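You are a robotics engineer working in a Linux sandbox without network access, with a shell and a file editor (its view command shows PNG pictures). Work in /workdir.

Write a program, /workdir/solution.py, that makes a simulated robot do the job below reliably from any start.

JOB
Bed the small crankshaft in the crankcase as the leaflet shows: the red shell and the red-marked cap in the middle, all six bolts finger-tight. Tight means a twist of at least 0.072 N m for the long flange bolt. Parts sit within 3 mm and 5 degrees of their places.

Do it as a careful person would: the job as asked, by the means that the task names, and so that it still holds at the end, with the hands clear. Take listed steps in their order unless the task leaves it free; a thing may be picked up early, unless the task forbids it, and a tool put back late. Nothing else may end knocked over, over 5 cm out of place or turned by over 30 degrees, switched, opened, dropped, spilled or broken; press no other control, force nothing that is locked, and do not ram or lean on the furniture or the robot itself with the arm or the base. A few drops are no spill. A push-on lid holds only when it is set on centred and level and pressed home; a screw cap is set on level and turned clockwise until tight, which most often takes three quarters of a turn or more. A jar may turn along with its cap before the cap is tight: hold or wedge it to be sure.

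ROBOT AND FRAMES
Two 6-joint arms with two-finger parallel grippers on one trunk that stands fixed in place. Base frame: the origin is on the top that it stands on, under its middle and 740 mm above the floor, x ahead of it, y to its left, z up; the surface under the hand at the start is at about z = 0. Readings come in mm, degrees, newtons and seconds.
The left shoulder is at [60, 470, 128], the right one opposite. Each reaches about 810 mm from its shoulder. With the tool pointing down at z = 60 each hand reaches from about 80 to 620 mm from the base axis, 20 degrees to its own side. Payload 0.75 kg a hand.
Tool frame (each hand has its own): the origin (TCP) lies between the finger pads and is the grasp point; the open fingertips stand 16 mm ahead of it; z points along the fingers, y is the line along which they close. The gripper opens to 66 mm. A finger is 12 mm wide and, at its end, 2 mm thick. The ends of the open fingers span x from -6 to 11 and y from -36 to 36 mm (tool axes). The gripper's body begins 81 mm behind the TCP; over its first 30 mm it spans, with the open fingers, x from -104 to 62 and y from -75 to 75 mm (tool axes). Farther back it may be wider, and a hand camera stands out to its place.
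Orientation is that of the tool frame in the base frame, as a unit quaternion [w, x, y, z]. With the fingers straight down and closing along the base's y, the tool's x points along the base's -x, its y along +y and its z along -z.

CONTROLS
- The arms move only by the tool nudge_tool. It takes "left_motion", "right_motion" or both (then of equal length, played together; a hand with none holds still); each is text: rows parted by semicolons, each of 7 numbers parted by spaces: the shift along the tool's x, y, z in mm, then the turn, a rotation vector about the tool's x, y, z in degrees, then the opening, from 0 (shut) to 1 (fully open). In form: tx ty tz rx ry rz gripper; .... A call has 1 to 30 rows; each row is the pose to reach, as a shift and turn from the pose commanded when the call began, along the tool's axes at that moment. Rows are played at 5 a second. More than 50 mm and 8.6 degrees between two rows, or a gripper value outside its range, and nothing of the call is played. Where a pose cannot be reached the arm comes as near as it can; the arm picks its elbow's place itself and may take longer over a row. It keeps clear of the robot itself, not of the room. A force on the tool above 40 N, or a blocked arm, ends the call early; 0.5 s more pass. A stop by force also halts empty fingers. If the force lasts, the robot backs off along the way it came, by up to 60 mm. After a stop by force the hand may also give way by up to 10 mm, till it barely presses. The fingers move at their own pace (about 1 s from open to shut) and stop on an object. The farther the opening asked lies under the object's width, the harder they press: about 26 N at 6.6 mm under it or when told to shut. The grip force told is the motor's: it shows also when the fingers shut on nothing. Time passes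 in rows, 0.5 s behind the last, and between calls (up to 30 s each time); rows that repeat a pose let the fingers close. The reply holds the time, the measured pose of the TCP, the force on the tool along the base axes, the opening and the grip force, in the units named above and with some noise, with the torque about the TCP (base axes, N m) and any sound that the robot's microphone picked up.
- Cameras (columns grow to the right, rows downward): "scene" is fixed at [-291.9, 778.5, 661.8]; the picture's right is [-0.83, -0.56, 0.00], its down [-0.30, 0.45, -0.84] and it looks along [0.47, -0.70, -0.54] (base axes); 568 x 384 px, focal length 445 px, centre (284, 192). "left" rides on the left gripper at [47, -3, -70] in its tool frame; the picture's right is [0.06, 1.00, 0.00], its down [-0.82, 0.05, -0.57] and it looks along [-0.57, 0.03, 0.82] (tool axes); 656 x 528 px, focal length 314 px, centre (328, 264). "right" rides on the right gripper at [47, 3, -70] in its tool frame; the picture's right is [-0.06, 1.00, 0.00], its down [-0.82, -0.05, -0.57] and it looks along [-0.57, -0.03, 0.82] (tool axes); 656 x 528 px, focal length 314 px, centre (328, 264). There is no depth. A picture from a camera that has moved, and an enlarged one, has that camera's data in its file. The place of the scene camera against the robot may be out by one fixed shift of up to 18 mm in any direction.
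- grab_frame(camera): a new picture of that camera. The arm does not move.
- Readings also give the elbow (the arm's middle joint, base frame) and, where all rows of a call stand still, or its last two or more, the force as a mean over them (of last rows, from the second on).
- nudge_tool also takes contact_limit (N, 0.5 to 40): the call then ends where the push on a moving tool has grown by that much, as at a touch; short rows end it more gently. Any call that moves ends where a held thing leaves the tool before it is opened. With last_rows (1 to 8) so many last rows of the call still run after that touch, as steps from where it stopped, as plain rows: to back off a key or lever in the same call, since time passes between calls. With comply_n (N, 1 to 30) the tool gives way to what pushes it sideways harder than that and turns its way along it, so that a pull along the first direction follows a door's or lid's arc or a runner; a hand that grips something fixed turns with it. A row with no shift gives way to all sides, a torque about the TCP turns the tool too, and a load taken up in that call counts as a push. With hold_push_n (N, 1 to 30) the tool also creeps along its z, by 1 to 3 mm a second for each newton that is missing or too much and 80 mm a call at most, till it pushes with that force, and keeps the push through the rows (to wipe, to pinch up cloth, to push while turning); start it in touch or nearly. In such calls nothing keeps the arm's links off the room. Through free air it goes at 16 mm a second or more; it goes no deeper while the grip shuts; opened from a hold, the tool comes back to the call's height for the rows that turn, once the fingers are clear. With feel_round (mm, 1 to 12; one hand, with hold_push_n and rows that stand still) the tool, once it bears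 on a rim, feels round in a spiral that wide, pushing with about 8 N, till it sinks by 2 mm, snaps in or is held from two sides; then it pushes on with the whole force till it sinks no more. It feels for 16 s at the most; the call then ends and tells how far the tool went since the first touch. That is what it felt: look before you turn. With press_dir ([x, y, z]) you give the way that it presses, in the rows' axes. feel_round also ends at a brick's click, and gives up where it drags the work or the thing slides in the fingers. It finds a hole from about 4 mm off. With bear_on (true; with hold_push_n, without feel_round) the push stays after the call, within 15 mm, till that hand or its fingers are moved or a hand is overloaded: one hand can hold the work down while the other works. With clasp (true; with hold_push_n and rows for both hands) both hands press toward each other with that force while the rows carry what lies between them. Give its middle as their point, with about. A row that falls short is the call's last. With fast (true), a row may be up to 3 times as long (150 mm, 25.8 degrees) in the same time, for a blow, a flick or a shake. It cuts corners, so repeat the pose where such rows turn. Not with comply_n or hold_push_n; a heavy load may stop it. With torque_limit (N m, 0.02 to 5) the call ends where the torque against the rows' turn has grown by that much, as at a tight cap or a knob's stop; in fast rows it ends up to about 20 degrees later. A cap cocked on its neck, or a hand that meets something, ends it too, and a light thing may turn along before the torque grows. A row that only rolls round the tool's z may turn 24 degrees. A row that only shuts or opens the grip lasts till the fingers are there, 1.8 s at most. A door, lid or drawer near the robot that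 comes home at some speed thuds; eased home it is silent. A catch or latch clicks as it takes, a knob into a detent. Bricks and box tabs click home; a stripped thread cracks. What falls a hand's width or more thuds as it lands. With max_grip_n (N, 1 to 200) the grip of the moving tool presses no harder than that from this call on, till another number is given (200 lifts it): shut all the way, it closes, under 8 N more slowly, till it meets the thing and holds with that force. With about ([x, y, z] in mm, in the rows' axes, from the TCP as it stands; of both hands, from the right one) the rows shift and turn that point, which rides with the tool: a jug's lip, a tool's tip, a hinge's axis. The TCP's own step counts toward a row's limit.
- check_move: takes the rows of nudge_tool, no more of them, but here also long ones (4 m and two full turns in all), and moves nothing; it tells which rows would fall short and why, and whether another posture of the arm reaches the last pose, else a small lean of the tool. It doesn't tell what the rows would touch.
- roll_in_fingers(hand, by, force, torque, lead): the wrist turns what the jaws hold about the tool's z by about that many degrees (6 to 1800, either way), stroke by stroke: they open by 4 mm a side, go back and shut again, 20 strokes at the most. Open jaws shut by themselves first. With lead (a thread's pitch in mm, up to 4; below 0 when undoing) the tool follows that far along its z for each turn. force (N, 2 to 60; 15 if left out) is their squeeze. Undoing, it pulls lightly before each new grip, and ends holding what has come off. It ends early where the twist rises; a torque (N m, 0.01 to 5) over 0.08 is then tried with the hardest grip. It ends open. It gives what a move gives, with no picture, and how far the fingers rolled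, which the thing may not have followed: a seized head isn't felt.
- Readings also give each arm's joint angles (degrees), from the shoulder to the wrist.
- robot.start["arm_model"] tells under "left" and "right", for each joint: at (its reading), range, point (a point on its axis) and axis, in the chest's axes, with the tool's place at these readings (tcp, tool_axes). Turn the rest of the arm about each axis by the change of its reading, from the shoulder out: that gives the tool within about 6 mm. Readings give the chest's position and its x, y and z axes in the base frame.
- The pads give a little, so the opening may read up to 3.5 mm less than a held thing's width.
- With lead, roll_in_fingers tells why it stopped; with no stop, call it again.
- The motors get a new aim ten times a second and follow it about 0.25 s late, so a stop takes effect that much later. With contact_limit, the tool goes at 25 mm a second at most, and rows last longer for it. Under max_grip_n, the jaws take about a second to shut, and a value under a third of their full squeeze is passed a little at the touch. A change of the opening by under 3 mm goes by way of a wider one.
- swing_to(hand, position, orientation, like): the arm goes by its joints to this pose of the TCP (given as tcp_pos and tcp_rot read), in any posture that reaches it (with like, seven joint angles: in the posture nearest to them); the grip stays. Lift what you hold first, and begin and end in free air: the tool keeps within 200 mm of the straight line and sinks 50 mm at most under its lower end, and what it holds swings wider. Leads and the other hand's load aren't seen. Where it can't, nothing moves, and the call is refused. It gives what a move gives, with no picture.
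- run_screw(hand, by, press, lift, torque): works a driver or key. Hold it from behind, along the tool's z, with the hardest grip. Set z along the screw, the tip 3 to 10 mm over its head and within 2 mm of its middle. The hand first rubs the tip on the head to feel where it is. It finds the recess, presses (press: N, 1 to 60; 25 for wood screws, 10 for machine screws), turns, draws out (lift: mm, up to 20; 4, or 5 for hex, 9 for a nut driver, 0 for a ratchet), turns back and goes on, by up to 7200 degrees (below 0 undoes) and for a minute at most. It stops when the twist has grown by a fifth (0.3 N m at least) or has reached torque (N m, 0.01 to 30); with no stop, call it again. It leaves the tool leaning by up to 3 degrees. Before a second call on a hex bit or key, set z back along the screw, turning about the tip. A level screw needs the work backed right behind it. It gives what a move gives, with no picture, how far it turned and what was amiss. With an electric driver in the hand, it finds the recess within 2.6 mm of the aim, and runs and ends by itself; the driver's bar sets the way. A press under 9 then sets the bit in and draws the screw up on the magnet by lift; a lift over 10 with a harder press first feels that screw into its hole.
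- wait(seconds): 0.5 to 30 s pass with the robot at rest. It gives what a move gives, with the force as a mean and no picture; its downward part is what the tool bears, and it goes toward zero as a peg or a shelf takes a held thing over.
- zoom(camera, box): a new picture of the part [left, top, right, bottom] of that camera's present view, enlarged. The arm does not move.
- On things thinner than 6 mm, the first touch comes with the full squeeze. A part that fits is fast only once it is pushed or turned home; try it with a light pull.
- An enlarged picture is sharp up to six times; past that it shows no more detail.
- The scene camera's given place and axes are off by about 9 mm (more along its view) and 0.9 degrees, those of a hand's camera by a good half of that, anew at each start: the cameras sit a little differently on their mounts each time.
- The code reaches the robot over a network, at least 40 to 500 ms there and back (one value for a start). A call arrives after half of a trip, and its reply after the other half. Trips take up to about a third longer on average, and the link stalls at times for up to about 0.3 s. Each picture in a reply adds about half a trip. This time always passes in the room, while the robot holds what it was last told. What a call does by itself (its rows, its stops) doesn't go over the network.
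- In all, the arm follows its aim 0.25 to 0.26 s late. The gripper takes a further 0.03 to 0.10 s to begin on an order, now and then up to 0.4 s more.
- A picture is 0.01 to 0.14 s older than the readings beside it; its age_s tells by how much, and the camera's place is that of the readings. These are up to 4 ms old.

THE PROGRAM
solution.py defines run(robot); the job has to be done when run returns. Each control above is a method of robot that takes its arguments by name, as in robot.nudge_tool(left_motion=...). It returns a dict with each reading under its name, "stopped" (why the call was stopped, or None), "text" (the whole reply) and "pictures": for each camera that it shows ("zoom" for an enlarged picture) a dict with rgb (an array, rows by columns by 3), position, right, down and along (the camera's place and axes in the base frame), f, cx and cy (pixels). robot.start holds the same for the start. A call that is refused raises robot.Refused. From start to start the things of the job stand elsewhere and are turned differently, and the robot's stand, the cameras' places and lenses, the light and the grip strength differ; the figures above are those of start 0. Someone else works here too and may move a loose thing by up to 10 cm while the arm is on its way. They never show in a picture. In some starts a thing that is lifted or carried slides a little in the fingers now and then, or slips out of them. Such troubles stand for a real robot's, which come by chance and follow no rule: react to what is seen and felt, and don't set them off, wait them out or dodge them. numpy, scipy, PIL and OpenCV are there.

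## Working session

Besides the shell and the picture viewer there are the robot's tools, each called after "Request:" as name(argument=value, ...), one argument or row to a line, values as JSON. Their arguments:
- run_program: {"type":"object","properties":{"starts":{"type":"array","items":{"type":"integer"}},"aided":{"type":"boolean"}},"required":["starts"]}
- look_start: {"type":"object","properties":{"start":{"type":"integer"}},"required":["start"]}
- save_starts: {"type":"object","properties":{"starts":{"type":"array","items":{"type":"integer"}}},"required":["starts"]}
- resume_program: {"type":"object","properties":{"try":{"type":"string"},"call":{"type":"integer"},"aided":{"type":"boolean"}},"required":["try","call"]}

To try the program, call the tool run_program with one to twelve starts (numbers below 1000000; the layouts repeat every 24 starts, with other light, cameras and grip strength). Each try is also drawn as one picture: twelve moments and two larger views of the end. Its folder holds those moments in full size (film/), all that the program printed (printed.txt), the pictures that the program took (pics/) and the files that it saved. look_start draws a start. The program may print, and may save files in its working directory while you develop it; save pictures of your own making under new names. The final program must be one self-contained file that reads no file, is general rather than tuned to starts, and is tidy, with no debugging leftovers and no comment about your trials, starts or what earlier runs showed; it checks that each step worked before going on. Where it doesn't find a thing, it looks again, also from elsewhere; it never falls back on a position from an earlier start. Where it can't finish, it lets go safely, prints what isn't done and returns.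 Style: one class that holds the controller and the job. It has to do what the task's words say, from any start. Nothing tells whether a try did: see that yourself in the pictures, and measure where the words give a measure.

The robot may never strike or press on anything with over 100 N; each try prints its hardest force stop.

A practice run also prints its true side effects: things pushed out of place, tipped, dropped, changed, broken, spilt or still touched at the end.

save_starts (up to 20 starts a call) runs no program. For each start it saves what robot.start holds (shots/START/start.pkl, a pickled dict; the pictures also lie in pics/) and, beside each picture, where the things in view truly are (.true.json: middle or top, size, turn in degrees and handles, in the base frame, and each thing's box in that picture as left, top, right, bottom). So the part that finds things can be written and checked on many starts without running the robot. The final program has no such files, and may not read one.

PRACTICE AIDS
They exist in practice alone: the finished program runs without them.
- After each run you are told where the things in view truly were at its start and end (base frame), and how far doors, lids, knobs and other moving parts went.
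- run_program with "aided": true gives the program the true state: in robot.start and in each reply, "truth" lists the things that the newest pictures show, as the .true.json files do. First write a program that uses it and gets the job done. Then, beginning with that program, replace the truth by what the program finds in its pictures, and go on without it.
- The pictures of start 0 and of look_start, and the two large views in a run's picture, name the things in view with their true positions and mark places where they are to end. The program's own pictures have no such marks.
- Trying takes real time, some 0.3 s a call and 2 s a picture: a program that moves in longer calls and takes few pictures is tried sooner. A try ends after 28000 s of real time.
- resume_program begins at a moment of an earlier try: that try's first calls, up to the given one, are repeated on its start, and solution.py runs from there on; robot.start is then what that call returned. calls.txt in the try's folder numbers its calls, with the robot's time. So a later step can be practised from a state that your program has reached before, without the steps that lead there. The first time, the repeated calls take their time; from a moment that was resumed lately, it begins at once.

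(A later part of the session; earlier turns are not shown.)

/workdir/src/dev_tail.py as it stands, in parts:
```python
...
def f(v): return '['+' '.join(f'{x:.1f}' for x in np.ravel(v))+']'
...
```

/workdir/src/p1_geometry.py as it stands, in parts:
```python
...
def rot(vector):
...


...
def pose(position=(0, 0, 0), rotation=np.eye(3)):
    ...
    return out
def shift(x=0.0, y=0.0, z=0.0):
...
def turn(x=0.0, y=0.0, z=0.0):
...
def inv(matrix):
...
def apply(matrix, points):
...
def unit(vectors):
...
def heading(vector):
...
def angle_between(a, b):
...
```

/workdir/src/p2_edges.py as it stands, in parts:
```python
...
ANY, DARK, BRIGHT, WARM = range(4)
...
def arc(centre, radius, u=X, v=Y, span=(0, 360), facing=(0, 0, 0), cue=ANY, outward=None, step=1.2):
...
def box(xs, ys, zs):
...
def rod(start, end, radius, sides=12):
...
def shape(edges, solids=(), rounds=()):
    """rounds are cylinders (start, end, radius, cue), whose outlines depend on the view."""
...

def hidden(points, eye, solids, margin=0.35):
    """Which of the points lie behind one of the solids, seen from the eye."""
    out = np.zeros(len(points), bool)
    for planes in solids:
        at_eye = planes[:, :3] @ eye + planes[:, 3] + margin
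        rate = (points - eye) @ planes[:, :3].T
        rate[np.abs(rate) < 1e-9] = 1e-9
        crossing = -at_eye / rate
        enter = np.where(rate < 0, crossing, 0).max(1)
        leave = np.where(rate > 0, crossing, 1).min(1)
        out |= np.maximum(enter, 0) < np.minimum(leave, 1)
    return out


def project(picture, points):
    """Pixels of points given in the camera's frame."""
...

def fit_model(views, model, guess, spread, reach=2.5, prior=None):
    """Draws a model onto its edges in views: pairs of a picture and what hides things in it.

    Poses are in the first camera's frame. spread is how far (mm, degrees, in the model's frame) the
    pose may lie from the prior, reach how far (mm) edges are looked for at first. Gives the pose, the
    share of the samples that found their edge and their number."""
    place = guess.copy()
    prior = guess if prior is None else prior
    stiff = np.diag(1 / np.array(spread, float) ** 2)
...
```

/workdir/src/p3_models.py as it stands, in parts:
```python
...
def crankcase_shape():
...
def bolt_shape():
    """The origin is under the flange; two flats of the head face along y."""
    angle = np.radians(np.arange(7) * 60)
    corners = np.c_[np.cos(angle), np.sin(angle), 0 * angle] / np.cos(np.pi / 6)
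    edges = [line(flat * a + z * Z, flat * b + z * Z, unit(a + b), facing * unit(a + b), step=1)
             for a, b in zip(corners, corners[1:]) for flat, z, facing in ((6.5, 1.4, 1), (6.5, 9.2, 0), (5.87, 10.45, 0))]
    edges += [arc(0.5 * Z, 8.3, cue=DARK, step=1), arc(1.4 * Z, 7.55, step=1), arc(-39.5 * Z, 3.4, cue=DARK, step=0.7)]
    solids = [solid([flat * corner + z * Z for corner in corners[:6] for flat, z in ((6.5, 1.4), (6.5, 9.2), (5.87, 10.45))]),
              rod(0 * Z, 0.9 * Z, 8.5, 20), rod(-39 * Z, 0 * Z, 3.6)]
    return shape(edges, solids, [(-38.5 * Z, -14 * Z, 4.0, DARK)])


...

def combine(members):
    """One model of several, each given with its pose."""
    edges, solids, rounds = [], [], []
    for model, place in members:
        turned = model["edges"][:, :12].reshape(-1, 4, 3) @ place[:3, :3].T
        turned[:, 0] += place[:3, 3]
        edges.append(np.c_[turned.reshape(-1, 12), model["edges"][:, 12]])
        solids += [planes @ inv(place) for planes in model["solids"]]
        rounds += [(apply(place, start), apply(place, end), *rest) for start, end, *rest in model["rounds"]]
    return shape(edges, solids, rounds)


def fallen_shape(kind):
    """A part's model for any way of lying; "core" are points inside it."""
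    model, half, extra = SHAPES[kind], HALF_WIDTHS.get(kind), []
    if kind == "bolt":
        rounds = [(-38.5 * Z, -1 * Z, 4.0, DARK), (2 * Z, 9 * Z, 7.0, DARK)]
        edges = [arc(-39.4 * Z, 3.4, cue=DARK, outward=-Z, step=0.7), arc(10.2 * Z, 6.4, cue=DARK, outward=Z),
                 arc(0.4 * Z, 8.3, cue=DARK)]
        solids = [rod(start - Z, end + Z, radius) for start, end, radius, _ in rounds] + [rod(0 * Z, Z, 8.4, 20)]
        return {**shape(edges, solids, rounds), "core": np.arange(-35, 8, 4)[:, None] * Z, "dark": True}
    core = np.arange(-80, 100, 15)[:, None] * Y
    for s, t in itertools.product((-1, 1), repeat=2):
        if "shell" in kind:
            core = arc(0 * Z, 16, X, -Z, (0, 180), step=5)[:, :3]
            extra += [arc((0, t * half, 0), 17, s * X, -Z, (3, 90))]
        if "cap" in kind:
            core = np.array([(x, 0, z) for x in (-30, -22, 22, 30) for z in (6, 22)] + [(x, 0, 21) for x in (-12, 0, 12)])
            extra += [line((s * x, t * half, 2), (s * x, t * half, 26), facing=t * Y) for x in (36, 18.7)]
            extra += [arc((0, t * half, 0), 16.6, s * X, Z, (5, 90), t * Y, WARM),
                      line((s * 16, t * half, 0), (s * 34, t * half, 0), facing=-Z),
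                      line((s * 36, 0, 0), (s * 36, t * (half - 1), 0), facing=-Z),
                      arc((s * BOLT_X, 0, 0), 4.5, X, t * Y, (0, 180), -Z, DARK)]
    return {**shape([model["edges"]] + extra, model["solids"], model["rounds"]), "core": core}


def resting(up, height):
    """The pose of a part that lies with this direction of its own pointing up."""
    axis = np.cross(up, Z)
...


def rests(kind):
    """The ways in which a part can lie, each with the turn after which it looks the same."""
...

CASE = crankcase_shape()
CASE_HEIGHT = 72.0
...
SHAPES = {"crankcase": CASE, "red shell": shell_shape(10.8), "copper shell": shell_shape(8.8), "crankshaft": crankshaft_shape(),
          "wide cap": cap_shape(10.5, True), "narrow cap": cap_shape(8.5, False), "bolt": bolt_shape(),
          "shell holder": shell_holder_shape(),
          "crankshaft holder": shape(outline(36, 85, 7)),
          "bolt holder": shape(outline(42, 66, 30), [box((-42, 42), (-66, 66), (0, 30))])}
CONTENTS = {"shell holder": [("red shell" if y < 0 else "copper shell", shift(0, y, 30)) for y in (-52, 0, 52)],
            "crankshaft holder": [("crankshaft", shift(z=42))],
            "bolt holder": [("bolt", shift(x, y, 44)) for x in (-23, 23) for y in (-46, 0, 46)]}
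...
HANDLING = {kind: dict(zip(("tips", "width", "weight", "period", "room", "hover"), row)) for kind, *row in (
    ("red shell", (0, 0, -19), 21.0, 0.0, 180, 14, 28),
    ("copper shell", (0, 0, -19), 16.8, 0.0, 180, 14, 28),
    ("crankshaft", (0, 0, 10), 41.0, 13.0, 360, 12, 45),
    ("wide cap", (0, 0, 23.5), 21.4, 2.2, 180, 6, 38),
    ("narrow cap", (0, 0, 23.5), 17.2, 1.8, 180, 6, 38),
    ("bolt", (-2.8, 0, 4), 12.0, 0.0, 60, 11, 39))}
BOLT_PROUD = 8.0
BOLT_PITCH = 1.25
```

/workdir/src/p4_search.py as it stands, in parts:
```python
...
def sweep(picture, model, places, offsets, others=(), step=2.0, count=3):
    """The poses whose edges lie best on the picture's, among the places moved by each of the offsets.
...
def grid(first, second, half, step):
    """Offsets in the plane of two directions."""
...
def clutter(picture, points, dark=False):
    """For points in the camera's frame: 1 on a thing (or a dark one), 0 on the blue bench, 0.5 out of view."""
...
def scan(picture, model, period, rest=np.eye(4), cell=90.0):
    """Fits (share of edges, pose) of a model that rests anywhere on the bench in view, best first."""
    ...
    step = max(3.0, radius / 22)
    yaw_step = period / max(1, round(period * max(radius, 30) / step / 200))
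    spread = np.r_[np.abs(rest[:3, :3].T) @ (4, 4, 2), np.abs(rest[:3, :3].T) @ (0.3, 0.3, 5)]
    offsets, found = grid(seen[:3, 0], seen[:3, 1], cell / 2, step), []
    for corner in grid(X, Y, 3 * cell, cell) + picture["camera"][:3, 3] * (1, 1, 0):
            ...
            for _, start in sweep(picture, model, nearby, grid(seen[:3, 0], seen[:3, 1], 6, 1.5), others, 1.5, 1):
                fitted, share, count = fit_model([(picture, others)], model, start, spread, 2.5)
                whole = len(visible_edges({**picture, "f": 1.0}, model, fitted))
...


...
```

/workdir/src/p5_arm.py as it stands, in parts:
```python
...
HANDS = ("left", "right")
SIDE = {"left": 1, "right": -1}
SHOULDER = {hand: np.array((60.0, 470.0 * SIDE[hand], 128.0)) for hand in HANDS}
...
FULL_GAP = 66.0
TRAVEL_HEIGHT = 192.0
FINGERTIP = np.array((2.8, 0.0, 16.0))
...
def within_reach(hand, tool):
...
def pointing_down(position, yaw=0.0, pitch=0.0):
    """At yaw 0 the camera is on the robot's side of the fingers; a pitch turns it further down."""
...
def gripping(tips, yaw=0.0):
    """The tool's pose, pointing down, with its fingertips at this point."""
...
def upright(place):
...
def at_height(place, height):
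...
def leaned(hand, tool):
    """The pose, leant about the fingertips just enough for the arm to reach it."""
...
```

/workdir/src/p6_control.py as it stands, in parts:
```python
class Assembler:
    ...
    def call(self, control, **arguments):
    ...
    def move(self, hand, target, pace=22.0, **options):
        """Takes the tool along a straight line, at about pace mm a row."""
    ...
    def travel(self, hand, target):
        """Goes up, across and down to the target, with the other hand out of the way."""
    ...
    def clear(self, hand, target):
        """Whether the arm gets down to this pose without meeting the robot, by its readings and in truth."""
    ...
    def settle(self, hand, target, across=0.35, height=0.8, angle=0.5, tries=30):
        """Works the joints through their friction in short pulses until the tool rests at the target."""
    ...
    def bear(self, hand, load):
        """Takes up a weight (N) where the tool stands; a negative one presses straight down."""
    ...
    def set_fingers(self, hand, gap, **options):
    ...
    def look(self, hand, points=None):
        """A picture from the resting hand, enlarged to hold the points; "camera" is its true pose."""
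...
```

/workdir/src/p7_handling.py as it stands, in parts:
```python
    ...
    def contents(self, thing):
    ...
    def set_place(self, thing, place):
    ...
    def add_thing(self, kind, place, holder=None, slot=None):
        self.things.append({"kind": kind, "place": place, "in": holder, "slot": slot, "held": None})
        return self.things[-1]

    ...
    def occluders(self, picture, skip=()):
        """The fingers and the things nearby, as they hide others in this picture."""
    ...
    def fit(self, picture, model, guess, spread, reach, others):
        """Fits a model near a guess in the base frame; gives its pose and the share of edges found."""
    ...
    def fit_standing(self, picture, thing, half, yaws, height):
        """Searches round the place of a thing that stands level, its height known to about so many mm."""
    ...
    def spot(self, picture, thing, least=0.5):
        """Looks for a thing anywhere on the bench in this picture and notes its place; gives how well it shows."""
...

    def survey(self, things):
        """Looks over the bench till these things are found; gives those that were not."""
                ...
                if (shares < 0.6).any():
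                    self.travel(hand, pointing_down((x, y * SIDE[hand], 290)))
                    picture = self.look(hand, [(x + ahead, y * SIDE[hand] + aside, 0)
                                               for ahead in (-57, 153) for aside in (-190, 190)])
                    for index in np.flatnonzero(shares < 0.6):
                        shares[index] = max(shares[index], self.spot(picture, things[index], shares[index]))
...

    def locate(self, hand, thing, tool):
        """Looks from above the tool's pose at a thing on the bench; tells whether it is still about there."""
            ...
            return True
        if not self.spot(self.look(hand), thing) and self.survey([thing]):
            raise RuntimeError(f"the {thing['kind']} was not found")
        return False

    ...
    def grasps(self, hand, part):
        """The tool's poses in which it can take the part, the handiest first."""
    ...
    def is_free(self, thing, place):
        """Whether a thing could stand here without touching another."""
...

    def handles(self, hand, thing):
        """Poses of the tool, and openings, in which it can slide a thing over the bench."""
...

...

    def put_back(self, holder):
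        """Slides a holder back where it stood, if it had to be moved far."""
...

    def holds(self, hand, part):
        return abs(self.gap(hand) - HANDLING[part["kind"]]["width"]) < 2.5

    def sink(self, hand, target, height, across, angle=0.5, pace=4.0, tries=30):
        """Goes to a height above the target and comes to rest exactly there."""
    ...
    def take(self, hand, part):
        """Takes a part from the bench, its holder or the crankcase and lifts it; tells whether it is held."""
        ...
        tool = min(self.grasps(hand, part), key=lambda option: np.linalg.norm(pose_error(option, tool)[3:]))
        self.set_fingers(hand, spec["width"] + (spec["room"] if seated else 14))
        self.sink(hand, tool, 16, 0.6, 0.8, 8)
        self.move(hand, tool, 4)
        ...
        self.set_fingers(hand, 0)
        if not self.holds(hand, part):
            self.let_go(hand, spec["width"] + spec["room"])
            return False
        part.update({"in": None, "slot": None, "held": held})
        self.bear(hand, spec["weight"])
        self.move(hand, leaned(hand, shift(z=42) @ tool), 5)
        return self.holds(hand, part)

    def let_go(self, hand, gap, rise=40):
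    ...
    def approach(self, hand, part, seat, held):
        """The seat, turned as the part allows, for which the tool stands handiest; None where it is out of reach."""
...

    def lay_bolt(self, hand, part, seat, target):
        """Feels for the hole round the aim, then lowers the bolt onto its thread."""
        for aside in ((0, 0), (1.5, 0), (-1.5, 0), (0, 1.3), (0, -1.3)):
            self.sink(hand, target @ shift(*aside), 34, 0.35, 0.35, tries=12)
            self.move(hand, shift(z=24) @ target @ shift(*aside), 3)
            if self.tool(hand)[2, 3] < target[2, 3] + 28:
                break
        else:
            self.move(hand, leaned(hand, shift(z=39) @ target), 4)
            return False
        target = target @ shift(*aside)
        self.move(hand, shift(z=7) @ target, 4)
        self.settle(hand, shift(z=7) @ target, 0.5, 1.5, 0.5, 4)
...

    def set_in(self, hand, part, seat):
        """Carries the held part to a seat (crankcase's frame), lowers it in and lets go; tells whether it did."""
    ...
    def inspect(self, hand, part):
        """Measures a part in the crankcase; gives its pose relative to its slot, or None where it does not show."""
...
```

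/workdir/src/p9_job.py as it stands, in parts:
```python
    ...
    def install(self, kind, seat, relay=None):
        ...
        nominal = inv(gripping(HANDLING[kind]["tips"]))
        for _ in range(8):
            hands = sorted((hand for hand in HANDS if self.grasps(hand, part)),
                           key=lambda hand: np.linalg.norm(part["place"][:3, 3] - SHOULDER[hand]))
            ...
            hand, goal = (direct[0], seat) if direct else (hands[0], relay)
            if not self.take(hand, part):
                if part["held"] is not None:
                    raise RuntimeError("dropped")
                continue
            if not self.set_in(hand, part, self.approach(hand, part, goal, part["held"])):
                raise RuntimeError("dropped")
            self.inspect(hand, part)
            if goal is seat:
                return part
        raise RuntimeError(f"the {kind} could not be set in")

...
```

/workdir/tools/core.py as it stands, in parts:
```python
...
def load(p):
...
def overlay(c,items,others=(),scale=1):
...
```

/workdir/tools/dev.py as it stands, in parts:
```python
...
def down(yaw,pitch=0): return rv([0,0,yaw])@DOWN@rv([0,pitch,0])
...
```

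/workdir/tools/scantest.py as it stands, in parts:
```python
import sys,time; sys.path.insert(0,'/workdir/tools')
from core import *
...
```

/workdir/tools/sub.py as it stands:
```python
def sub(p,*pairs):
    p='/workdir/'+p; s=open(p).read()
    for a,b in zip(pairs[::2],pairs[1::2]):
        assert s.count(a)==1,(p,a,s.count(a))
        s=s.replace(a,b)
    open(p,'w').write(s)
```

```bash
cd /workdir && cat > /tmp/a.py <<'E'
import sys; sys.path.insert(0,'tools')
from falltest import *
ims=[]
for (s,k,ps,things),near in zip([c for c in C if c[1]=='bolt'],((76,-149),(37,-126),(150,-281),(202,-145),(128,-230),(52,-128),(347,298))):
    p=ps[0]; m=fallen_shape(k); F=[]
    for i,(rest,period) in enumerate(rests(k)):
        F+=scan(p,m,period,shift(z=30 if s==15 else 2)@rest)
    sh,P=min(F,key=lambda f:np.linalg.norm(f[1][:2,3]-near)-f[0])
    M=inv(p['camera'])@P
    im=overlay(p,[(m,M)],[p['fingers']],4); c=(project(p,apply(M,(0,0,-14)))*4).astype(int)
    im=cv2.copyMakeBorder(im,240,240,240,240,0); ims.append(im[c[1]:c[1]+480,c[0]:c[0]+480])
ims.append(ims[0]*0)
cv2.imwrite('view/a.png',np.vstack([np.hstack(ims[:4]),np.hstack(ims[4:])]))
E
rm -f view/a.png; python3 /tmp/a.py
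```

```text
(no output)
```

View /workdir/view/a.png

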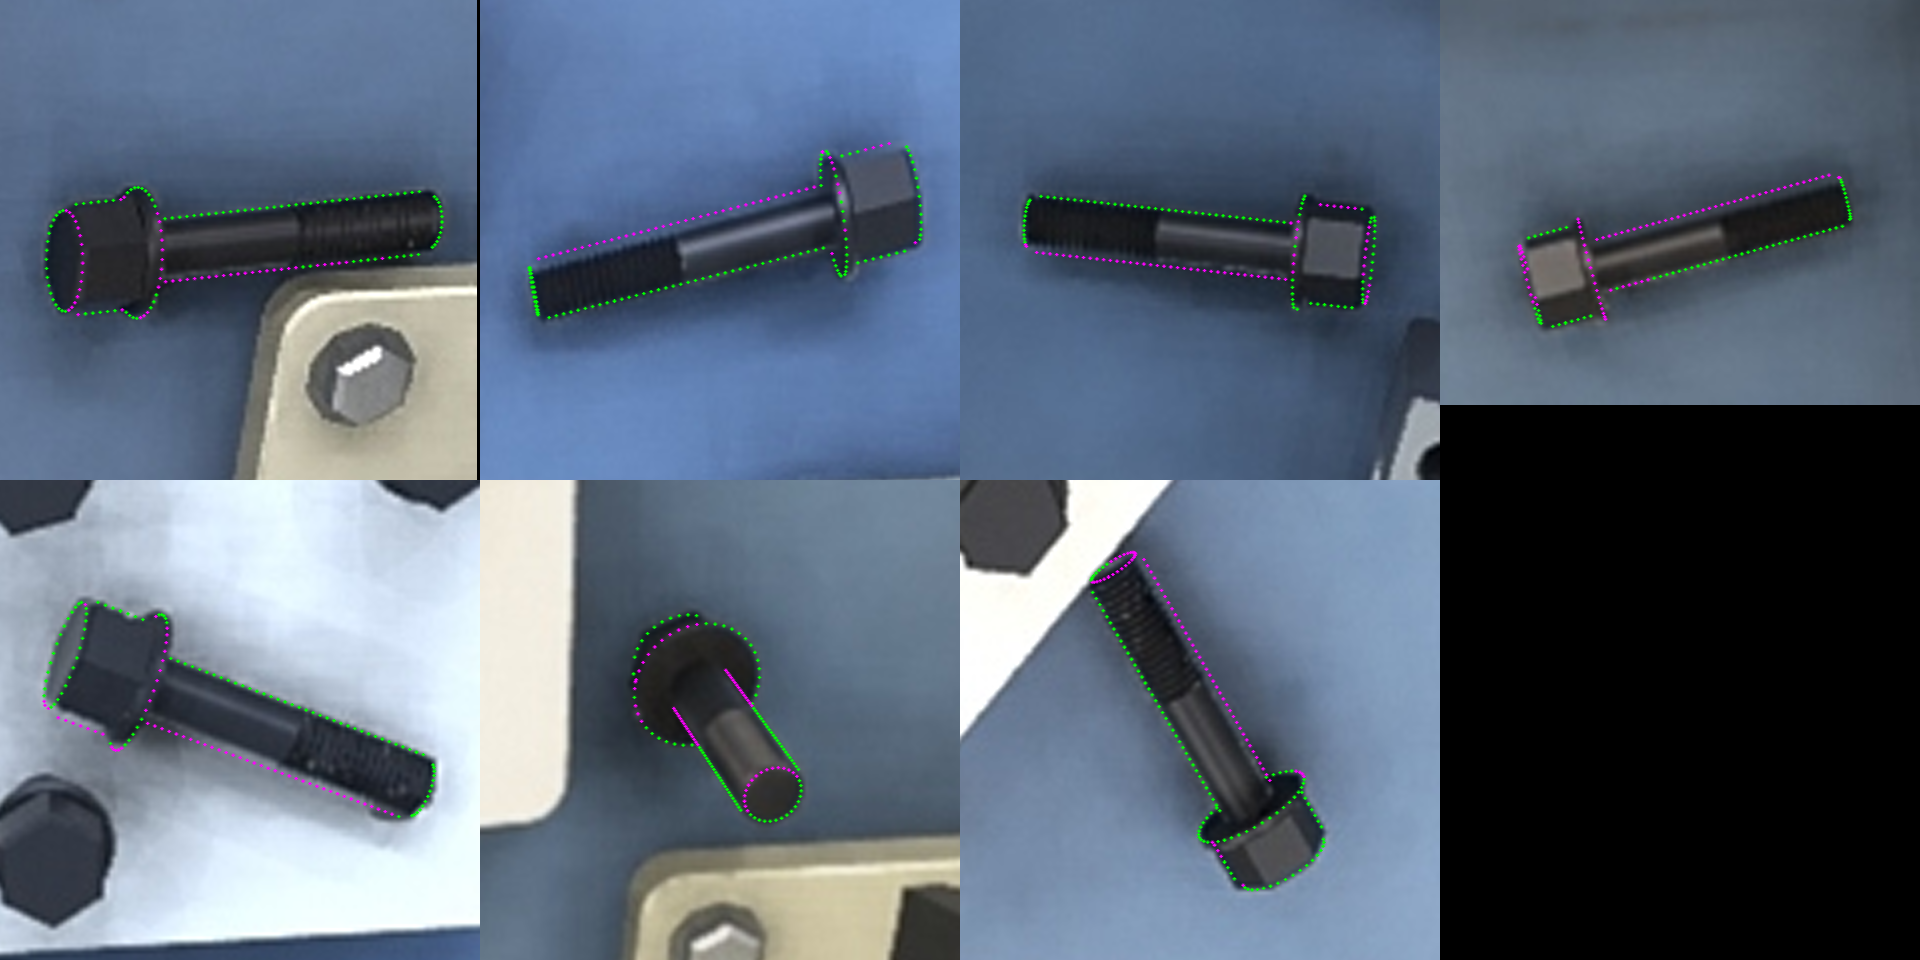

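```bash
cd /workdir && cat > /tmp/a.py <<'E'
import sys; sys.path.insert(0,'tools')
from falltest import *
def b(r=4,h=7,t=3.4,fl=8.3,L=39.4,top=10.2):
    rounds = [(-38.5 * Z, -1 * Z, r, DARK), (2 * Z, 9 * Z, h, DARK)]
    edges = [arc(-L * Z, t, cue=DARK, outward=-Z, step=0.7), arc(top * Z, 6.4, cue=DARK, outward=Z), arc(0.4 * Z, fl, cue=DARK)]
    solids = [rod(start - Z, end + Z, radius) for start, end, radius, _ in rounds] + [rod(0 * Z, Z, 8.4, 20)]
    return shape(edges, solids, rounds)
V=[]
for (s,k,ps,things),near in zip([c for c in C if c[1]=='bolt'],((76,-149),(37,-126),(150,-281),(202,-145),(128,-230),(52,-128),(347,298))):
    p=ps[0]; m=fallen_shape(k); F=scan(p,m,360,shift(z=30 if s==15 else 2)@rests(k)[0][0])
    if s==17: continue
    sh,P=min(F,key=lambda f:np.linalg.norm(f[1][:2,3]-near)-f[0]); V.append((p,inv(p['camera'])@P))
for r in(3.2,3.3,3.4,3.5,3.6,3.7):
  for h in(6.6,6.9,7.2):
    print(r,h,np.round([fit_model([(p,[p['fingers']])],b(r,h,3.2),M,(3,3,3,1,1,1),1.5)[1] for p,M in V],2))
E
python3 /tmp/a.py
```

```text
3.2 6.6 [0.66 0.92 0.83 0.71 0.77 0.82]
3.2 6.9 [0.68 0.9  0.84 0.76 0.75 0.84]
3.2 7.2 [0.68 0.91 0.88 0.76 0.7  0.89]
3.3 6.6 [0.66 0.93 0.84 0.7  0.88 0.83]
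3.3 6.9 [0.68 0.91 0.84 0.75 0.85 0.84]
3.3 7.2 [0.68 0.93 0.86 0.76 0.81 0.9 ]
3.4 6.6 [0.68 0.94 0.84 0.71 0.88 0.81]
3.4 6.9 [0.69 0.92 0.84 0.76 0.85 0.83]
3.4 7.2 [0.7  0.94 0.87 0.77 0.82 0.87]
3.5 6.6 [0.69 0.94 0.85 0.72 0.87 0.8 ]
3.5 6.9 [0.7  0.92 0.86 0.75 0.86 0.82]
3.5 7.2 [0.69 0.94 0.89 0.75 0.8  0.86]
3.6 6.6 [0.67 0.88 0.86 0.53 0.87 0.78]
3.6 6.9 [0.7  0.83 0.86 0.61 0.85 0.8 ]
3.6 7.2 [0.64 0.82 0.82 0.63 0.79 0.83]
3.7 6.6 [0.64 0.78 0.82 0.45 0.86 0.73]
3.7 6.9 [0.67 0.73 0.68 0.56 0.77 0.77]
3.7 7.2 [0.66 0.68 0.71 0.6  0.73 0.81]
```

```bash
cd /workdir && python3 - <<'E'
import sys; sys.path.insert(0,'/workdir/tools')
from sub import sub
sub('src/p3_models.py','[(-38.5 * Z, -1 * Z, 4.0, DARK), (2 * Z, 9 * Z, 7.0, DARK)]','[(-38.5 * Z, -1 * Z, 3.4, DARK), (2 * Z, 9 * Z, 7.1, DARK)]',
'arc(-39.4 * Z, 3.4, cue=DARK, outward=-Z, step=0.7)','arc(-39.4 * Z, 3.2, cue=DARK, outward=-Z, step=0.7)',
'rod(-39 * Z, 0 * Z, 3.6)]\n    return shape(edges, solids, [(-38.5 * Z, -14 * Z, 4.0, DARK)])','rod(-39 * Z, 0 * Z, 3.4)]\n    return shape(edges, solids, [(-38.5 * Z, -14 * Z, 3.4, DARK)])',
'''BOLT_PROUD = 8.0
''','''BOLT_PROUD = 8.0
''')
s=open('/workdir/src/p3_models.py').read()
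s+='''
# What the hand must keep out of, beside the solids of the models.
BULK = {"crankcase": [box((-61, 61), (-88, 88), (-72, 0)), box((-80, 80), (-113, 113), (-72, -64))],
        "shell holder": [box((-26, 26), (-72, 72), (0, 7))],
        "crankshaft holder": [box((-36, 36), (-85, 85), (0, 7))]}
MAST = [rod(0 * Z, 100 * Z, 58), rod(0 * Z, 600 * Z, 40)]


def regrips(kind):
    """For each way up of a fallen part: where the fingers take it, the axis along which they close, its width
    there and the way up in which they put it down. All is in the part's frame."""
    width = HANDLING[kind]["width"]
    return [(unit(up), np.array(point, float), *rest) for up, point, *rest in {
        "cap": [(Z, (0, 0, 21), Y, width, Z), (Z, (26.5, 0, 20), Y, width, Z), (Y, (26.5, 0, 14), Z, 28, X),
                (-Y, (26.5, 0, 14), Z, 28, X), (-Z, (26.5, 0, 14), Y, width, X), (X, (26.5, 0, 14), Y, width, Z)],
        "shell": [(Z, (11, 0, -12), Y, width, Z), (-Z, (8, 0, -8), Y, width, X), (Y, (0, 0, -0.5), X, 34, Z),
                  (-Y, (0, 0, -0.5), X, 34, Z)],
        "bolt": [(X + 0.11 * Z, (0, 0, -16.5), Y, 7, Z), (X + 0.11 * Z, (0, 0, -28), Y, 7, X + 0.11 * Z),
                 (-Z, (0, 0, -22), Y, 7, X + 0.11 * Z)],
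        "crankshaft": [(Z, (0, 0, 12), Y, width, Z)]}[kind.split()[-1]]]
'''
open('/workdir/src/p3_models.py','w').write(s)
E
python3 tools/falltest.py | grep bolt
```

```text
2 bolt 1.3 [(0.69, 0, 2, [76, -149, 10]), (0.63, 0, 30, [65, -115, 38]), (0.58, 1, 30, [21, -222, 40]), (0.54, 0, 30, [67, -157, 38]), (0.44, 0, 30, [66, -157, 39]), (0.43, 0, 2, [77, -149, 9])]
5 bolt 1.2 [(0.92, 0, 2, [38, -126, 11]), (0.9, 0, 30, [1, -273, 38]), (0.65, 0, 30, [31, -134, 34]), (0.61, 0, 2, [6, -275, 12]), (0.61, 0, 2, [6, -275, 12]), (0.57, 1, 30, [-26, -287, 40])]
6 bolt 1.2 [(0.83, 0, 2, [149, -281, 9]), (0.8, 0, 2, [-27, -248, 10]), (0.67, 0, 2, [144, -310, 10]), (0.6, 1, 30, [23, -244, 39]), (0.57, 1, 30, [39, -200, 40]), (0.56, 0, 30, [138, -280, 36])]
13 bolt 1.1 [(0.78, 0, 2, [202, -145, 10]), (0.78, 0, 2, [202, -145, 10]), (0.66, 0, 2, [165, -54, 12]), (0.56, 0, 30, [187, -144, 36]), (0.55, 0, 30, [187, -144, 36]), (0.47, 0, 30, [179, -108, 37])]
15 bolt 1.3 [(0.84, 0, 30, [128, -230, 39]), (0.83, 0, 30, [128, -230, 39]), (0.64, 0, 2, [135, -230, 12]), (0.52, 0, 30, [144, -194, 40]), (0.48, 0, 30, [66, -354, 38]), (0.42, 0, 2, [152, -190, 10])]
17 bolt 0.9 [(0.5, 1, 30, [41, -136, 40]), (0.45, 0, 2, [13, -364, 10]), (0.41, 0, 2, [-9, -389, 11]), (0.41, 0, 2, [-9, -389, 10]), (0.39, 1, 2, [52, -128, 13]), (0.37, 0, 30, [-15, -376, 38])]
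16 bolt 1.0 [(0.86, 0, 2, [348, 297, 11]), (0.86, 0, 2, [348, 298, 11]), (0.64, 0, 30, [337, 291, 35]), (0.64, 0, 30, [337, 291, 35]), (0.62, 0, 2, [319, 276, 12]), (0.58, 1, 30, [248, 174, 39])]
```

```bash
cd /workdir && cat > src/p8_recovery.py <<'E'

    # ------------------------------------------------------------ parts that have fallen

    def obstructed(self, points, part):
        """Which of the points lie in the bench, the mast or a thing other than this part."""
        others = [(SHAPES[thing["kind"]]["solids"] + BULK.get(thing["kind"], []), thing["place"])
                  for thing in self.things if thing is not part]
        return np.any([inside(apply(inv(place), points), solids) for solids, place in others + [(MAST, np.eye(4))]]
                      + [points[:, 2] < 0], axis=0)

    def free_slots(self, part):
        """The empty places for this part in the holder that it came from."""
        holder = part["holder"]
        return [slot for _, slot in (CONTENTS[holder["kind"]] if holder else ())
                if all(np.linalg.norm(slot - other["slot"]) > 1 for other in self.contents(holder))]

    def guesses(self, picture, part):
        """Poses in which this picture may show the fallen part, the likeliest first."""
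        kind, model = part["kind"], fallen_shape(part["kind"])
        found = [self.fit(picture, model, place, level_spread(place, 4, 1, 5), 5.0, self.occluders(picture, [part]))[::-1]
                 for place in [part["place"]] + [part["holder"]["place"] @ slot for slot in self.free_slots(part)]]
        for (up, period), height in itertools.product(WAYS_UP[kind.split()[-1]], (2, 30) if kind == "bolt" else (3,)):
            found += scan(picture, model, period, shift(z=height) @ resting(model, up))
        taken = [apply(other["place"], model["core"]) for other in self.things
                 if other is not part and other["kind"].split()[-1] == kind.split()[-1]]
        for share, place in sorted(found, key=lambda entry: -entry[0]):
            core = apply(place, model["core"])
            if (share > 0.35 and self.obstructed(core + 3 * Z, part).mean() < 0.4
                    and all(np.linalg.norm((core.mean(0) - SHOULDER[hand])[:2]) > 105 for hand in HANDS)
                    and all(np.linalg.norm((core - other).mean(0)[:2]) > 12 for other in taken)):
                taken.append(core)
                yield place

    def examine(self, hand, part, place, eye):
        """Measures from two sides a part that showed at this pose from the eye; gives the share of edges and its pose."""
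        model, views, share = fallen_shape(part["kind"]), [], 0.0
        middle = apply(place, model["core"].mean(0))
        for aside in (-60, 60):
            across = unit(np.cross(Z, middle - SHOULDER[hand]))
            self.travel(hand, at_height(pointing_down(middle + aside * across), TRAVEL_HEIGHT))
            picture = self.look(hand, middle + grid(X, Y, 1, 2) * (25 + np.ptp(model["core"])))
            views.insert(0, (picture, self.occluders(picture, [part])))
            seen, ray = inv(picture["camera"]), unit(middle - eye)
            offsets = np.vstack([depth * ray + grid(X, Y, 3, 1.5) for depth in range(-30, 31, 3)]) @ seen[:3, :3].T
            tilted = [seen @ pose(middle, rot(tilt)) @ pose(-middle) @ place for tilt in grid(X, Y, 14, 14)]
            fits = [fit_model(views, model, start, (4, 4, 4, 8, 8, 8), 2.0)
                    for _, start in sweep(picture, model, tilted, offsets, views[0][1], 1.5, 4)]
            if not fits:
                return 0.0, place
            fitted, share, _ = max(fits, key=lambda fit: fit[1])
            place, eye = picture["camera"] @ fitted, picture["camera"][:3, 3]
            middle = apply(place, model["core"].mean(0))
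        return share, place

    def hunt(self, part):
        """Looks for a fallen part, first where it was last and then all over the bench, and notes its pose."""
        last, found = part["place"][:2, 3] - (40, 0), [(0.0, None)]
        stops = [(x, y * side) for x, y in ((-60, 200), (70, 110), (200, 170), (70, 300), (250, 450)) for side in (-1, 1)]
        for x, y in sorted([tuple(last)] + stops, key=lambda stop: np.linalg.norm(stop - last)):
            hand = HANDS[int(y < 0)]
            picture = self.look_over(hand, x, y)
            for guess in list(self.guesses(picture, part))[:3]:
                if max(share for share, _ in found) < 0.68:
                    found.append(self.examine(hand, part, guess, picture["camera"][:3, 3]))
            if max(share for share, _ in found) > 0.6:
                break
        share, place = max(found, key=lambda entry: entry[0])
        if share < 0.5:
            raise RuntimeError(f"a {part['kind']} that slipped from the fingers was not found again")
        part["place"] = place @ turn(z=heading(place[2, :2])) if part["kind"] == "bolt" else place

    def stands_ready(self, part):
        """Whether a part stands as it can be taken: upright on the bench, or in its holder."""
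        if part["place"][2, 2] < np.cos(np.radians(9)):
            return False
        for slot in self.free_slots(part):
            if np.linalg.norm((part["holder"]["place"] @ slot - part["place"])[:3, 3]) < 7.5:
                part.update({"in": part["holder"], "slot": slot})
                return True
        if part["holder"] is None and part["place"][2, 3] < 3 and part["place"][2, 2] > np.cos(np.radians(4)):
            part["place"] = at_height(upright(part["place"]), 0)
            return True
        return False

    def bare_spot(self, hand, part):
        """A place beside the arm with nothing on it, nor where the hand reaches out when it leans."""
        side = SIDE[hand]
        picture = self.look_over(hand, 270, 490 * side)
        spots = [np.array((x, y * side, 0.0)) for y in (460, 490, 430) for x in (290, 320, 350)]
        area = np.vstack([grid(X, Y, 50, 10), 80 * side * Y + grid(X, 0.5 * Y, 80, 10)])

        def covered(spot):
            points = (spot + area)[np.linalg.norm((spot + area - part["place"][:3, 3])[:, :2], axis=1) > 60]
            return np.sum(clutter(picture, apply(inv(picture["camera"]), points)) == 1)
        return min(spots, key=covered)

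    def regrasps(self, hand, part, spot):
        """Ways (grip, goal, width) to bring a fallen part a step nearer to standing ready, the best first.

        At the bare spot a part is turned over by taking it with the hand leaning and rolling the wrist."""
        kind, model, away, ways = part["kind"], fallen_shape(part["kind"]), SIDE[hand] * Y, []
        same = [np.eye(4)] + [turn(z=180)] * (HANDLING[kind]["period"] == 180)

        def at_spot(up, outward):
            rest = resting(model, up)
            return pose(spot, rot(Z * (heading(away) - heading(rest[:3, :3] @ outward)))) @ rest

        for alike, (up, point, closing, width, onto) in itertools.product(same, regrips(kind)):
            place = part["place"] @ alike
            if angle_between(place[2, :3], up) > 50:
                continue
            turns = angle_between(up, onto) > 1
            steps = [(up, at_spot(up, onto if turns else np.cross(up, closing)), 5)]
            there = np.linalg.norm((place[:3, 3] - spot)[:2]) < 45 and angle_between(place[:3, :3] @ onto, away) < 35
            if part["holder"] and onto[2] == 1 and (there and kind == "bolt" or not turns):
                steps += [(onto, part["holder"]["place"] @ slot @ turn(z=yaw), 0) for slot in self.free_slots(part)
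                          for yaw in range(0, 360, 20 if kind == "bolt" else HANDLING[kind]["period"])]
            elif turns and there:
                steps += [(onto, at_spot(onto, up), 0)]
            for (top, goal, cost), sign in itertools.product(steps, (-1, 1)):
                ahead = -unit(np.cross(closing, np.cross(place[2, :3] + top, closing)))
                axes = np.stack([sign * np.cross(closing, ahead), sign * closing, ahead], axis=1)
                grip = pose(point + 2.5 * ahead, axes) @ pose(-FINGERTIP)
                if within_reach(hand, place @ grip) and within_reach(hand, goal @ grip):
                    body = np.vstack([apply(where @ grip, HAND_OUTLINE) for where in (place, goal)])
                    by_leaflet = (apply(inv(self.case), body)[:, 0] > 115 + body[:, 2] / 2) & (np.abs(body[:, 1]) < 405)
                    cost += (10 * self.obstructed(apply(place @ grip, finger_outline(width + 10)), part).sum()
                             + by_leaflet.sum() - min(body[:, 2].min(), 40) / 40)
                    if not self.obstructed(body, part).any():
                        ways.append((cost, alike @ grip, goal @ inv(alike), width))
        return [way[1:] for way in sorted(ways, key=lambda way: way[0])]

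    def transfer(self, hand, part, grip, goal, width):
        """Takes a fallen part with this grip (the tool's pose in its frame) and puts it down at the goal."""
        model, holder = fallen_shape(part["kind"]), part["holder"]
        self.travel(hand, shift(z=50) @ part["place"] @ grip)
        picture = self.look(hand, apply(part["place"], model["core"].mean(0)) + grid(X, Y, 1, 2) * np.ptp(model["core"]))
        place, share = self.fit(picture, model, part["place"], level_spread(part["place"], 3, 0.2, 3), 3.0,
                                self.occluders(picture, [part]))
        if share > 0.5:
            part["place"] = place
        if not self.grasp(hand, part, part["place"] @ grip, width, 12):
            return
        self.travel(hand, shift(z=45) @ goal @ inv(part["held"]))
        stowing = holder and np.linalg.norm((goal - holder["place"])[:2, 3]) < 60
        if stowing:
            place, share = self.fit_standing(self.look(hand), holder, 4, (-2, 0, 2), 0.2)
            goal = (place if share > 0.45 else holder["place"]) @ inv(holder["place"]) @ goal
        part["place"], target = goal, goal @ inv(part["held"])
        if stowing and part["kind"] == "bolt":
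            if self.feel_for_hole(hand, shift(z=-6) @ target) is None:
                self.move(hand, shift(z=30) @ target, 3)
            self.let_go(hand, 27)
        else:
            self.sink(hand, target, 12, 0.8, 1.0, 6)
            self.move(hand, shift(z=1 if stowing else -1) @ target, 2)
            self.let_go(hand, width + 12, 50)
        self.call("wait", seconds=3)

    def recover(self, part):
        """Finds a part that has slipped from the fingers and sets it up to be taken again."""
        part.update({"in": None, "slot": None})
        for _ in range(10):
            part["held"] = None
            for hand in HANDS:
                self.load[hand] = 0.0
                self.set_fingers(hand, FULL_GAP)
            self.hunt(part)
            if self.stands_ready(part):
                return
            hand = HANDS[int(part["place"][1, 3] < 0)]
            if part["holder"]:
                hand = HANDS[int(part["holder"]["place"][1, 3] < 0)]
                self.locate(hand, part["holder"], pointing_down(part["holder"]["place"][:3, 3]))
            way = next((way for way in self.regrasps(hand, part, self.bare_spot(hand, part))[:12]
                        if self.clear(hand, part["place"] @ way[0]) and self.clear(hand, way[1] @ way[0])), None)
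            if way is not None:
                self.transfer(hand, part, *way)
            elif not self.drag(hand, part):
                break
        raise RuntimeError(f"a {part['kind']} that slipped from the fingers could not be set up again")
E
python3 - <<'E'
import sys; sys.path.insert(0,'/workdir/tools')
from sub import sub
s=open('/workdir/src/p3_models.py').read()
a=s.index('def resting'); b=s.index('CASE = crankcase_shape()')
s=s[:a]+'''def resting(model, up):
    """The pose of a part that lies on the bench with this direction of its own pointing up."""
    axis = np.cross(up, Z)
    return pose(-(model["edges"][:, :3] @ unit(up)).min() * Z, rot((unit(axis) if axis.any() else Y) * angle_between(up, Z)))


'''+s[b:]
s=s.replace('''# What the hand must keep out of''','''# The directions that can point up when a part has fallen, each with the turn after which it looks the same.
LYING = X + 0.11 * Z
WAYS_UP = {"cap": ((Z, 180), (Y, 360), (-Z, 180), (X, 360)), "shell": ((Z, 180), (-Z, 180), (Y, 360)),
           "bolt": ((LYING, 360), (-Z, 10)), "crankshaft": ((Z, 360),)}

# What the hand must keep out of''')
s=s.replace('''[(X + 0.11 * Z, (0, 0, -16.5), Y, 7, Z), (X + 0.11 * Z, (0, 0, -28), Y, 7, X + 0.11 * Z),
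                 (-Z, (0, 0, -22), Y, 7, X + 0.11 * Z)]''','''[(LYING, (0.8, 0, -16.5), Y, 7, Z), (LYING, (0.8, 0, -27), Y, 7, LYING), (-Z, (0, 0, -22), Y, 7, LYING)]''')
s=s.replace('''    return [(unit(up), np.array(point, float), *rest) for up, point, *rest in {''','''    return [(unit(up), np.array(point, float), closing, width, unit(onto)) for up, point, closing, width, onto in {''')
s=s.replace('''def combine(members):''','''def finger_outline(gap):
    """Points on the fingers, in the tool frame."""
    return np.array([(x, s * (gap / 2 + thick), 16 - back) for back in (2, 8, 16, 26, 40) for s in (-1, 1)
                     for x in (7.8 + 0.2 * back, -2.1 - 0.36 * back) for thick in (0, 1.7 + 0.445 * back)])


def combine(members):''')
s=s.replace('''MAST = [''','''HAND_OUTLINE = np.array([(x, y, z) for x in (-35, 35) for y in (-75, -25, 25, 75) for z in (-81, -130)]
                        + [(-104, 0, -81), (-70, 0, -81), (68, 0, -70), (0, -40, -200), (0, 40, -200)])
MAST = [''')
open('/workdir/src/p3_models.py','w').write(s)
sub('src/p2_edges.py','''def hidden(points''','''def inside(points, solids):
    return np.any([(points @ planes[:, :3].T + planes[:, 3] < 0).all(1) for planes in solids] + [points[:, 0] * 0], axis=0)


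def hidden(points''','''def fit_model(views''','''def level_spread(place, across, height, yaw):
    """The spread, in its own frame, of a model that may shift and turn on a level surface."""
    axes = np.abs(place[:3, :3].T)
    return np.r_[axes @ (across, across, height), axes @ (0.3, 0.3, yaw)]


def fit_model(views''')
sub('src/p4_search.py','''    spread = np.r_[np.abs(rest[:3, :3].T) @ (4, 4, 2), np.abs(rest[:3, :3].T) @ (0.3, 0.3, 5)]
''','','model, start, spread, 2.5)','model, start, level_spread(rest, 4, 2, 5), 2.5)')
sub('src/p7_handling.py',
'''        self.things.append({"kind": kind, "place": place, "in": holder, "slot": slot, "held": None})''',
'''        self.things.append({"kind": kind, "place": place, "holder": holder, "in": holder, "slot": slot, "held": None})''',
'''    def survey(self, things):''','''    def look_over(self, hand, x, y):
        self.travel(hand, pointing_down((x, y, 290)))
        return self.look(hand, [(x + ahead, y + aside, 0) for ahead in (-57, 153) for aside in (-190, 190)])

    def survey(self, things):''',
'''                    self.travel(hand, pointing_down((x, y * SIDE[hand], 290)))
                    picture = self.look(hand, [(x + ahead, y * SIDE[hand] + aside, 0)
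                                               for ahead in (-57, 153) for aside in (-190, 190)])
''','''                    picture = self.look_over(hand, x, y * SIDE[hand])
''',
'''        if not self.spot(self.look(hand), thing) and self.survey([thing]):
            raise RuntimeError(f"the {thing['kind']} was not found")
        return False''','''        if not self.spot(self.look(hand), thing):
            if "cap" in thing["kind"]:
                self.recover(thing)
            elif self.survey([thing]):
                raise RuntimeError(f"the {thing['kind']} was not found")
        return False''')
s=open('/workdir/src/p7_handling.py').read()
a=s.index('    def handles('); b=s.index('    def put_back(')
s=s[:a]+'''    def handles(self, hand, holder):
        """Poses of the tool, and openings, in which it can slide a holder over the bench."""
        outward = unit((holder["place"][:3, 3] - SHOULDER[hand]) * (1, 1, 0))
        if holder["kind"] == "bolt holder":
            bolt = max(self.contents(holder), key=lambda bolt: bolt["place"][:3, 3] @ outward)
            return [(tool, 26) for tool in self.grasps(hand, bolt)]
        far = 52 * np.sign(outward @ holder["place"][:3, 1])
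        return [(holder["place"] @ gripping((0, y, 12), yaw), 56) for y in (0, far) for yaw in (-90, 90)]

    def slide(self, hand, holder, goal):
        """Slides a holder over the bench to another place; tells whether it could be taken hold of."""
        motion = goal @ inv(holder["place"])
        for tool, gap in self.handles(hand, holder):
            if self.clear(hand, tool) and self.clear(hand, motion @ tool):
                self.travel(hand, shift(z=45) @ tool)
                self.set_fingers(hand, gap)
                self.sink(hand, tool, 30, 1.0)
                self.move(hand, tool, 6)
                self.set_fingers(hand, 0)
                if self.gap(hand) > gap - 20:
                    self.move(hand, motion @ tool, 4)
                    self.settle(hand, motion @ tool, 2.0, 2.0, 2.0, 4)
                    holder.setdefault("home", holder["place"])
                    self.set_place(holder, goal)
                self.let_go(hand, gap, 50)
                return True
        return False

    def drag(self, hand, part):
        """Draws a loose part lengthwise away from the arm's own base, under the shut fingertips."""
        model = fallen_shape(part["kind"])
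        core = apply(part["place"], model["core"])
        middle, axis = core.mean(0), np.linalg.svd((core - core.mean(0)) * (1, 1, 0))[2][0]
        ways = sorted((axis, -axis), key=lambda way: way @ (SHOULDER[hand] - middle))
        for way, lean in itertools.product(ways, (10, 20, 30)):
            column = middle + 0.9 * ((core - middle) @ way).max() * way + np.arange(45, -20, -0.5)[:, None] * Z
            top = column[inside(apply(inv(part["place"]), column), model["solids"]).argmax()]
            tool = pointing_down(top - Z, heading(top - SHOULDER[hand]), lean) @ pose(-FINGERTIP)
            if not self.obstructed(core + 50 * way + 2 * Z, part).any() and self.clear(hand, tool):
                self.travel(hand, shift(z=45) @ tool)
                self.set_fingers(hand, 0)
                self.sink(hand, tool, 8, 0.7, 1.0)
                self.move(hand, tool, 2)
                self.bear(hand, -7)
                self.move(hand, pose(45 * way) @ tool, 3)
                self.let_go(hand, 0, 50)
                part["place"] = pose(45 * way) @ part["place"]
                return True
        return False

    def make_room(self, hand, part):
        """Moves a part, or its holder, away from the arm's own base till the fingers can get at it."""
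        holder = part["in"]
        if holder is None:
            return self.drag(hand, part)
        outward = heading(part["place"][:3, 3] - SHOULDER[hand])
        yaws = (0, -20, 20) if holder["kind"] == "shell holder" else (0,)
        for length, yaw, swerve in itertools.product((15, 30, 45, 60, 75), yaws, (0, 20, -20, 40, -40)):
            step = rot(Z * (outward + swerve)) @ X
            halfway, nearly, goal = (pose(way * step) @ holder["place"] @ turn(z=yaw * share)
                                     for way, share in ((length / 2, 0.5), (length - 7, 1), (length, 1)))
            if (self.is_free(holder, halfway) and self.is_free(holder, goal)
                    and any(self.clear(hand, nearly @ inv(holder["place"]) @ tool) for tool in self.grasps(hand, part))):
                return self.slide(hand, holder, goal)
        return False

'''+s[b:]
open('/workdir/src/p7_handling.py','w').write(s)
sub('src/p7_handling.py','''    def holds(self, hand, part):
        return abs(self.gap(hand) - HANDLING[part["kind"]]["width"]) < 2.5
''','''    def holds(self, hand, width):
        return abs(self.gap(hand) - width) < 2.5
''','''        self.set_fingers(hand, spec["width"] + (spec["room"] if seated else 14))
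''','''        return self.grasp(hand, part, tool, spec["width"], spec["room"] if seated else 14)

    def grasp(self, hand, part, tool, width, room):
        """Comes down on a part, shuts the fingers at this pose and lifts it; tells whether it is held."""
        self.set_fingers(hand, width + room)
''','''        if not self.holds(hand, part):
            self.let_go(hand, spec["width"] + spec["room"])
            return False
        part.update({"in": None, "slot": None, "held": held})
        self.bear(hand, spec["weight"])
        self.move(hand, leaned(hand, shift(z=42) @ tool), 5)
        return self.holds(hand, part)
''','''        if not self.holds(hand, width):
            self.let_go(hand, width + room)
            return False
        part.update({"in": None, "slot": None, "held": held})
        self.bear(hand, HANDLING[part["kind"]]["weight"])
        self.move(hand, leaned(hand, shift(z=42) @ tool), 5)
        return self.holds(hand, width)
''','''    def lay_bolt(self, hand, part, seat, target):
        """Feels for the hole round the aim, then lowers the bolt onto its thread."""
        for aside in ((0, 0), (1.5, 0), (-1.5, 0), (0, 1.3), (0, -1.3)):
            self.sink(hand, target @ shift(*aside), 34, 0.35, 0.35, tries=12)
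            self.move(hand, shift(z=24) @ target @ shift(*aside), 3)
            if self.tool(hand)[2, 3] < target[2, 3] + 28:
                break
        else:
            self.move(hand, leaned(hand, shift(z=39) @ target), 4)
            return False
        target = target @ shift(*aside)
''','''    def feel_for_hole(self, hand, target):
        """Dips the held bolt into a hole near the target; gives the target that is right, or None."""
        for along, aside in ((0, 0), (1.5, 0), (-1.5, 0), (0, 1.3), (0, -1.3), (3, 0), (-3, 0)):
            trial = pose(along * unit(target[:3, 0] * (1, 1, 0)) + aside * target[:3, 1]) @ target
            self.sink(hand, trial, 34, 0.35, 0.35, tries=12)
            self.move(hand, shift(z=24) @ trial, 3)
            if self.tool(hand)[2, 3] < target[2, 3] + 28:
                return trial
        self.move(hand, leaned(hand, shift(z=39) @ target), 4)
        return None

    def lay_bolt(self, hand, part, seat, target):
        """Finds the hole, then lowers the bolt onto its thread."""
        target = self.feel_for_hole(hand, target)
        if target is None:
            return False
''','''            if not self.holds(hand, part):
                return False
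            if lay(''','''            if not self.holds(hand, HANDLING[part["kind"]]["width"]):
                return False
            if lay(''')
sub('src/p9_job.py','''        for _ in range(8):
            hands''','''        for attempt in range(12):
            hands''','''            if not self.take(hand, part):
                if part["held"] is not None:
                    raise RuntimeError("dropped")
                continue
            if not self.set_in(hand, part, self.approach(hand, part, goal, part["held"])):
                raise RuntimeError("dropped")
            self.inspect(hand, part)
            if goal is seat:
                return part
''','''            if self.take(hand, part) and self.set_in(hand, part, self.approach(hand, part, goal, part["held"])):
                self.inspect(hand, part)
                if goal is seat:
                    return part
            elif part["held"] is not None or attempt % 5 == 4:
                self.recover(part)
''')
E
grep -n "set_in\|def travel" src/*.py
```

```text
src/p6_control.py:98:    def travel(self, hand, target):
src/p7_handling.py:353:    def set_in(self, hand, part, seat):
src/p9_job.py:50:            if self.take(hand, part) and self.set_in(hand, part, self.approach(hand, part, goal, part["held"])):
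```

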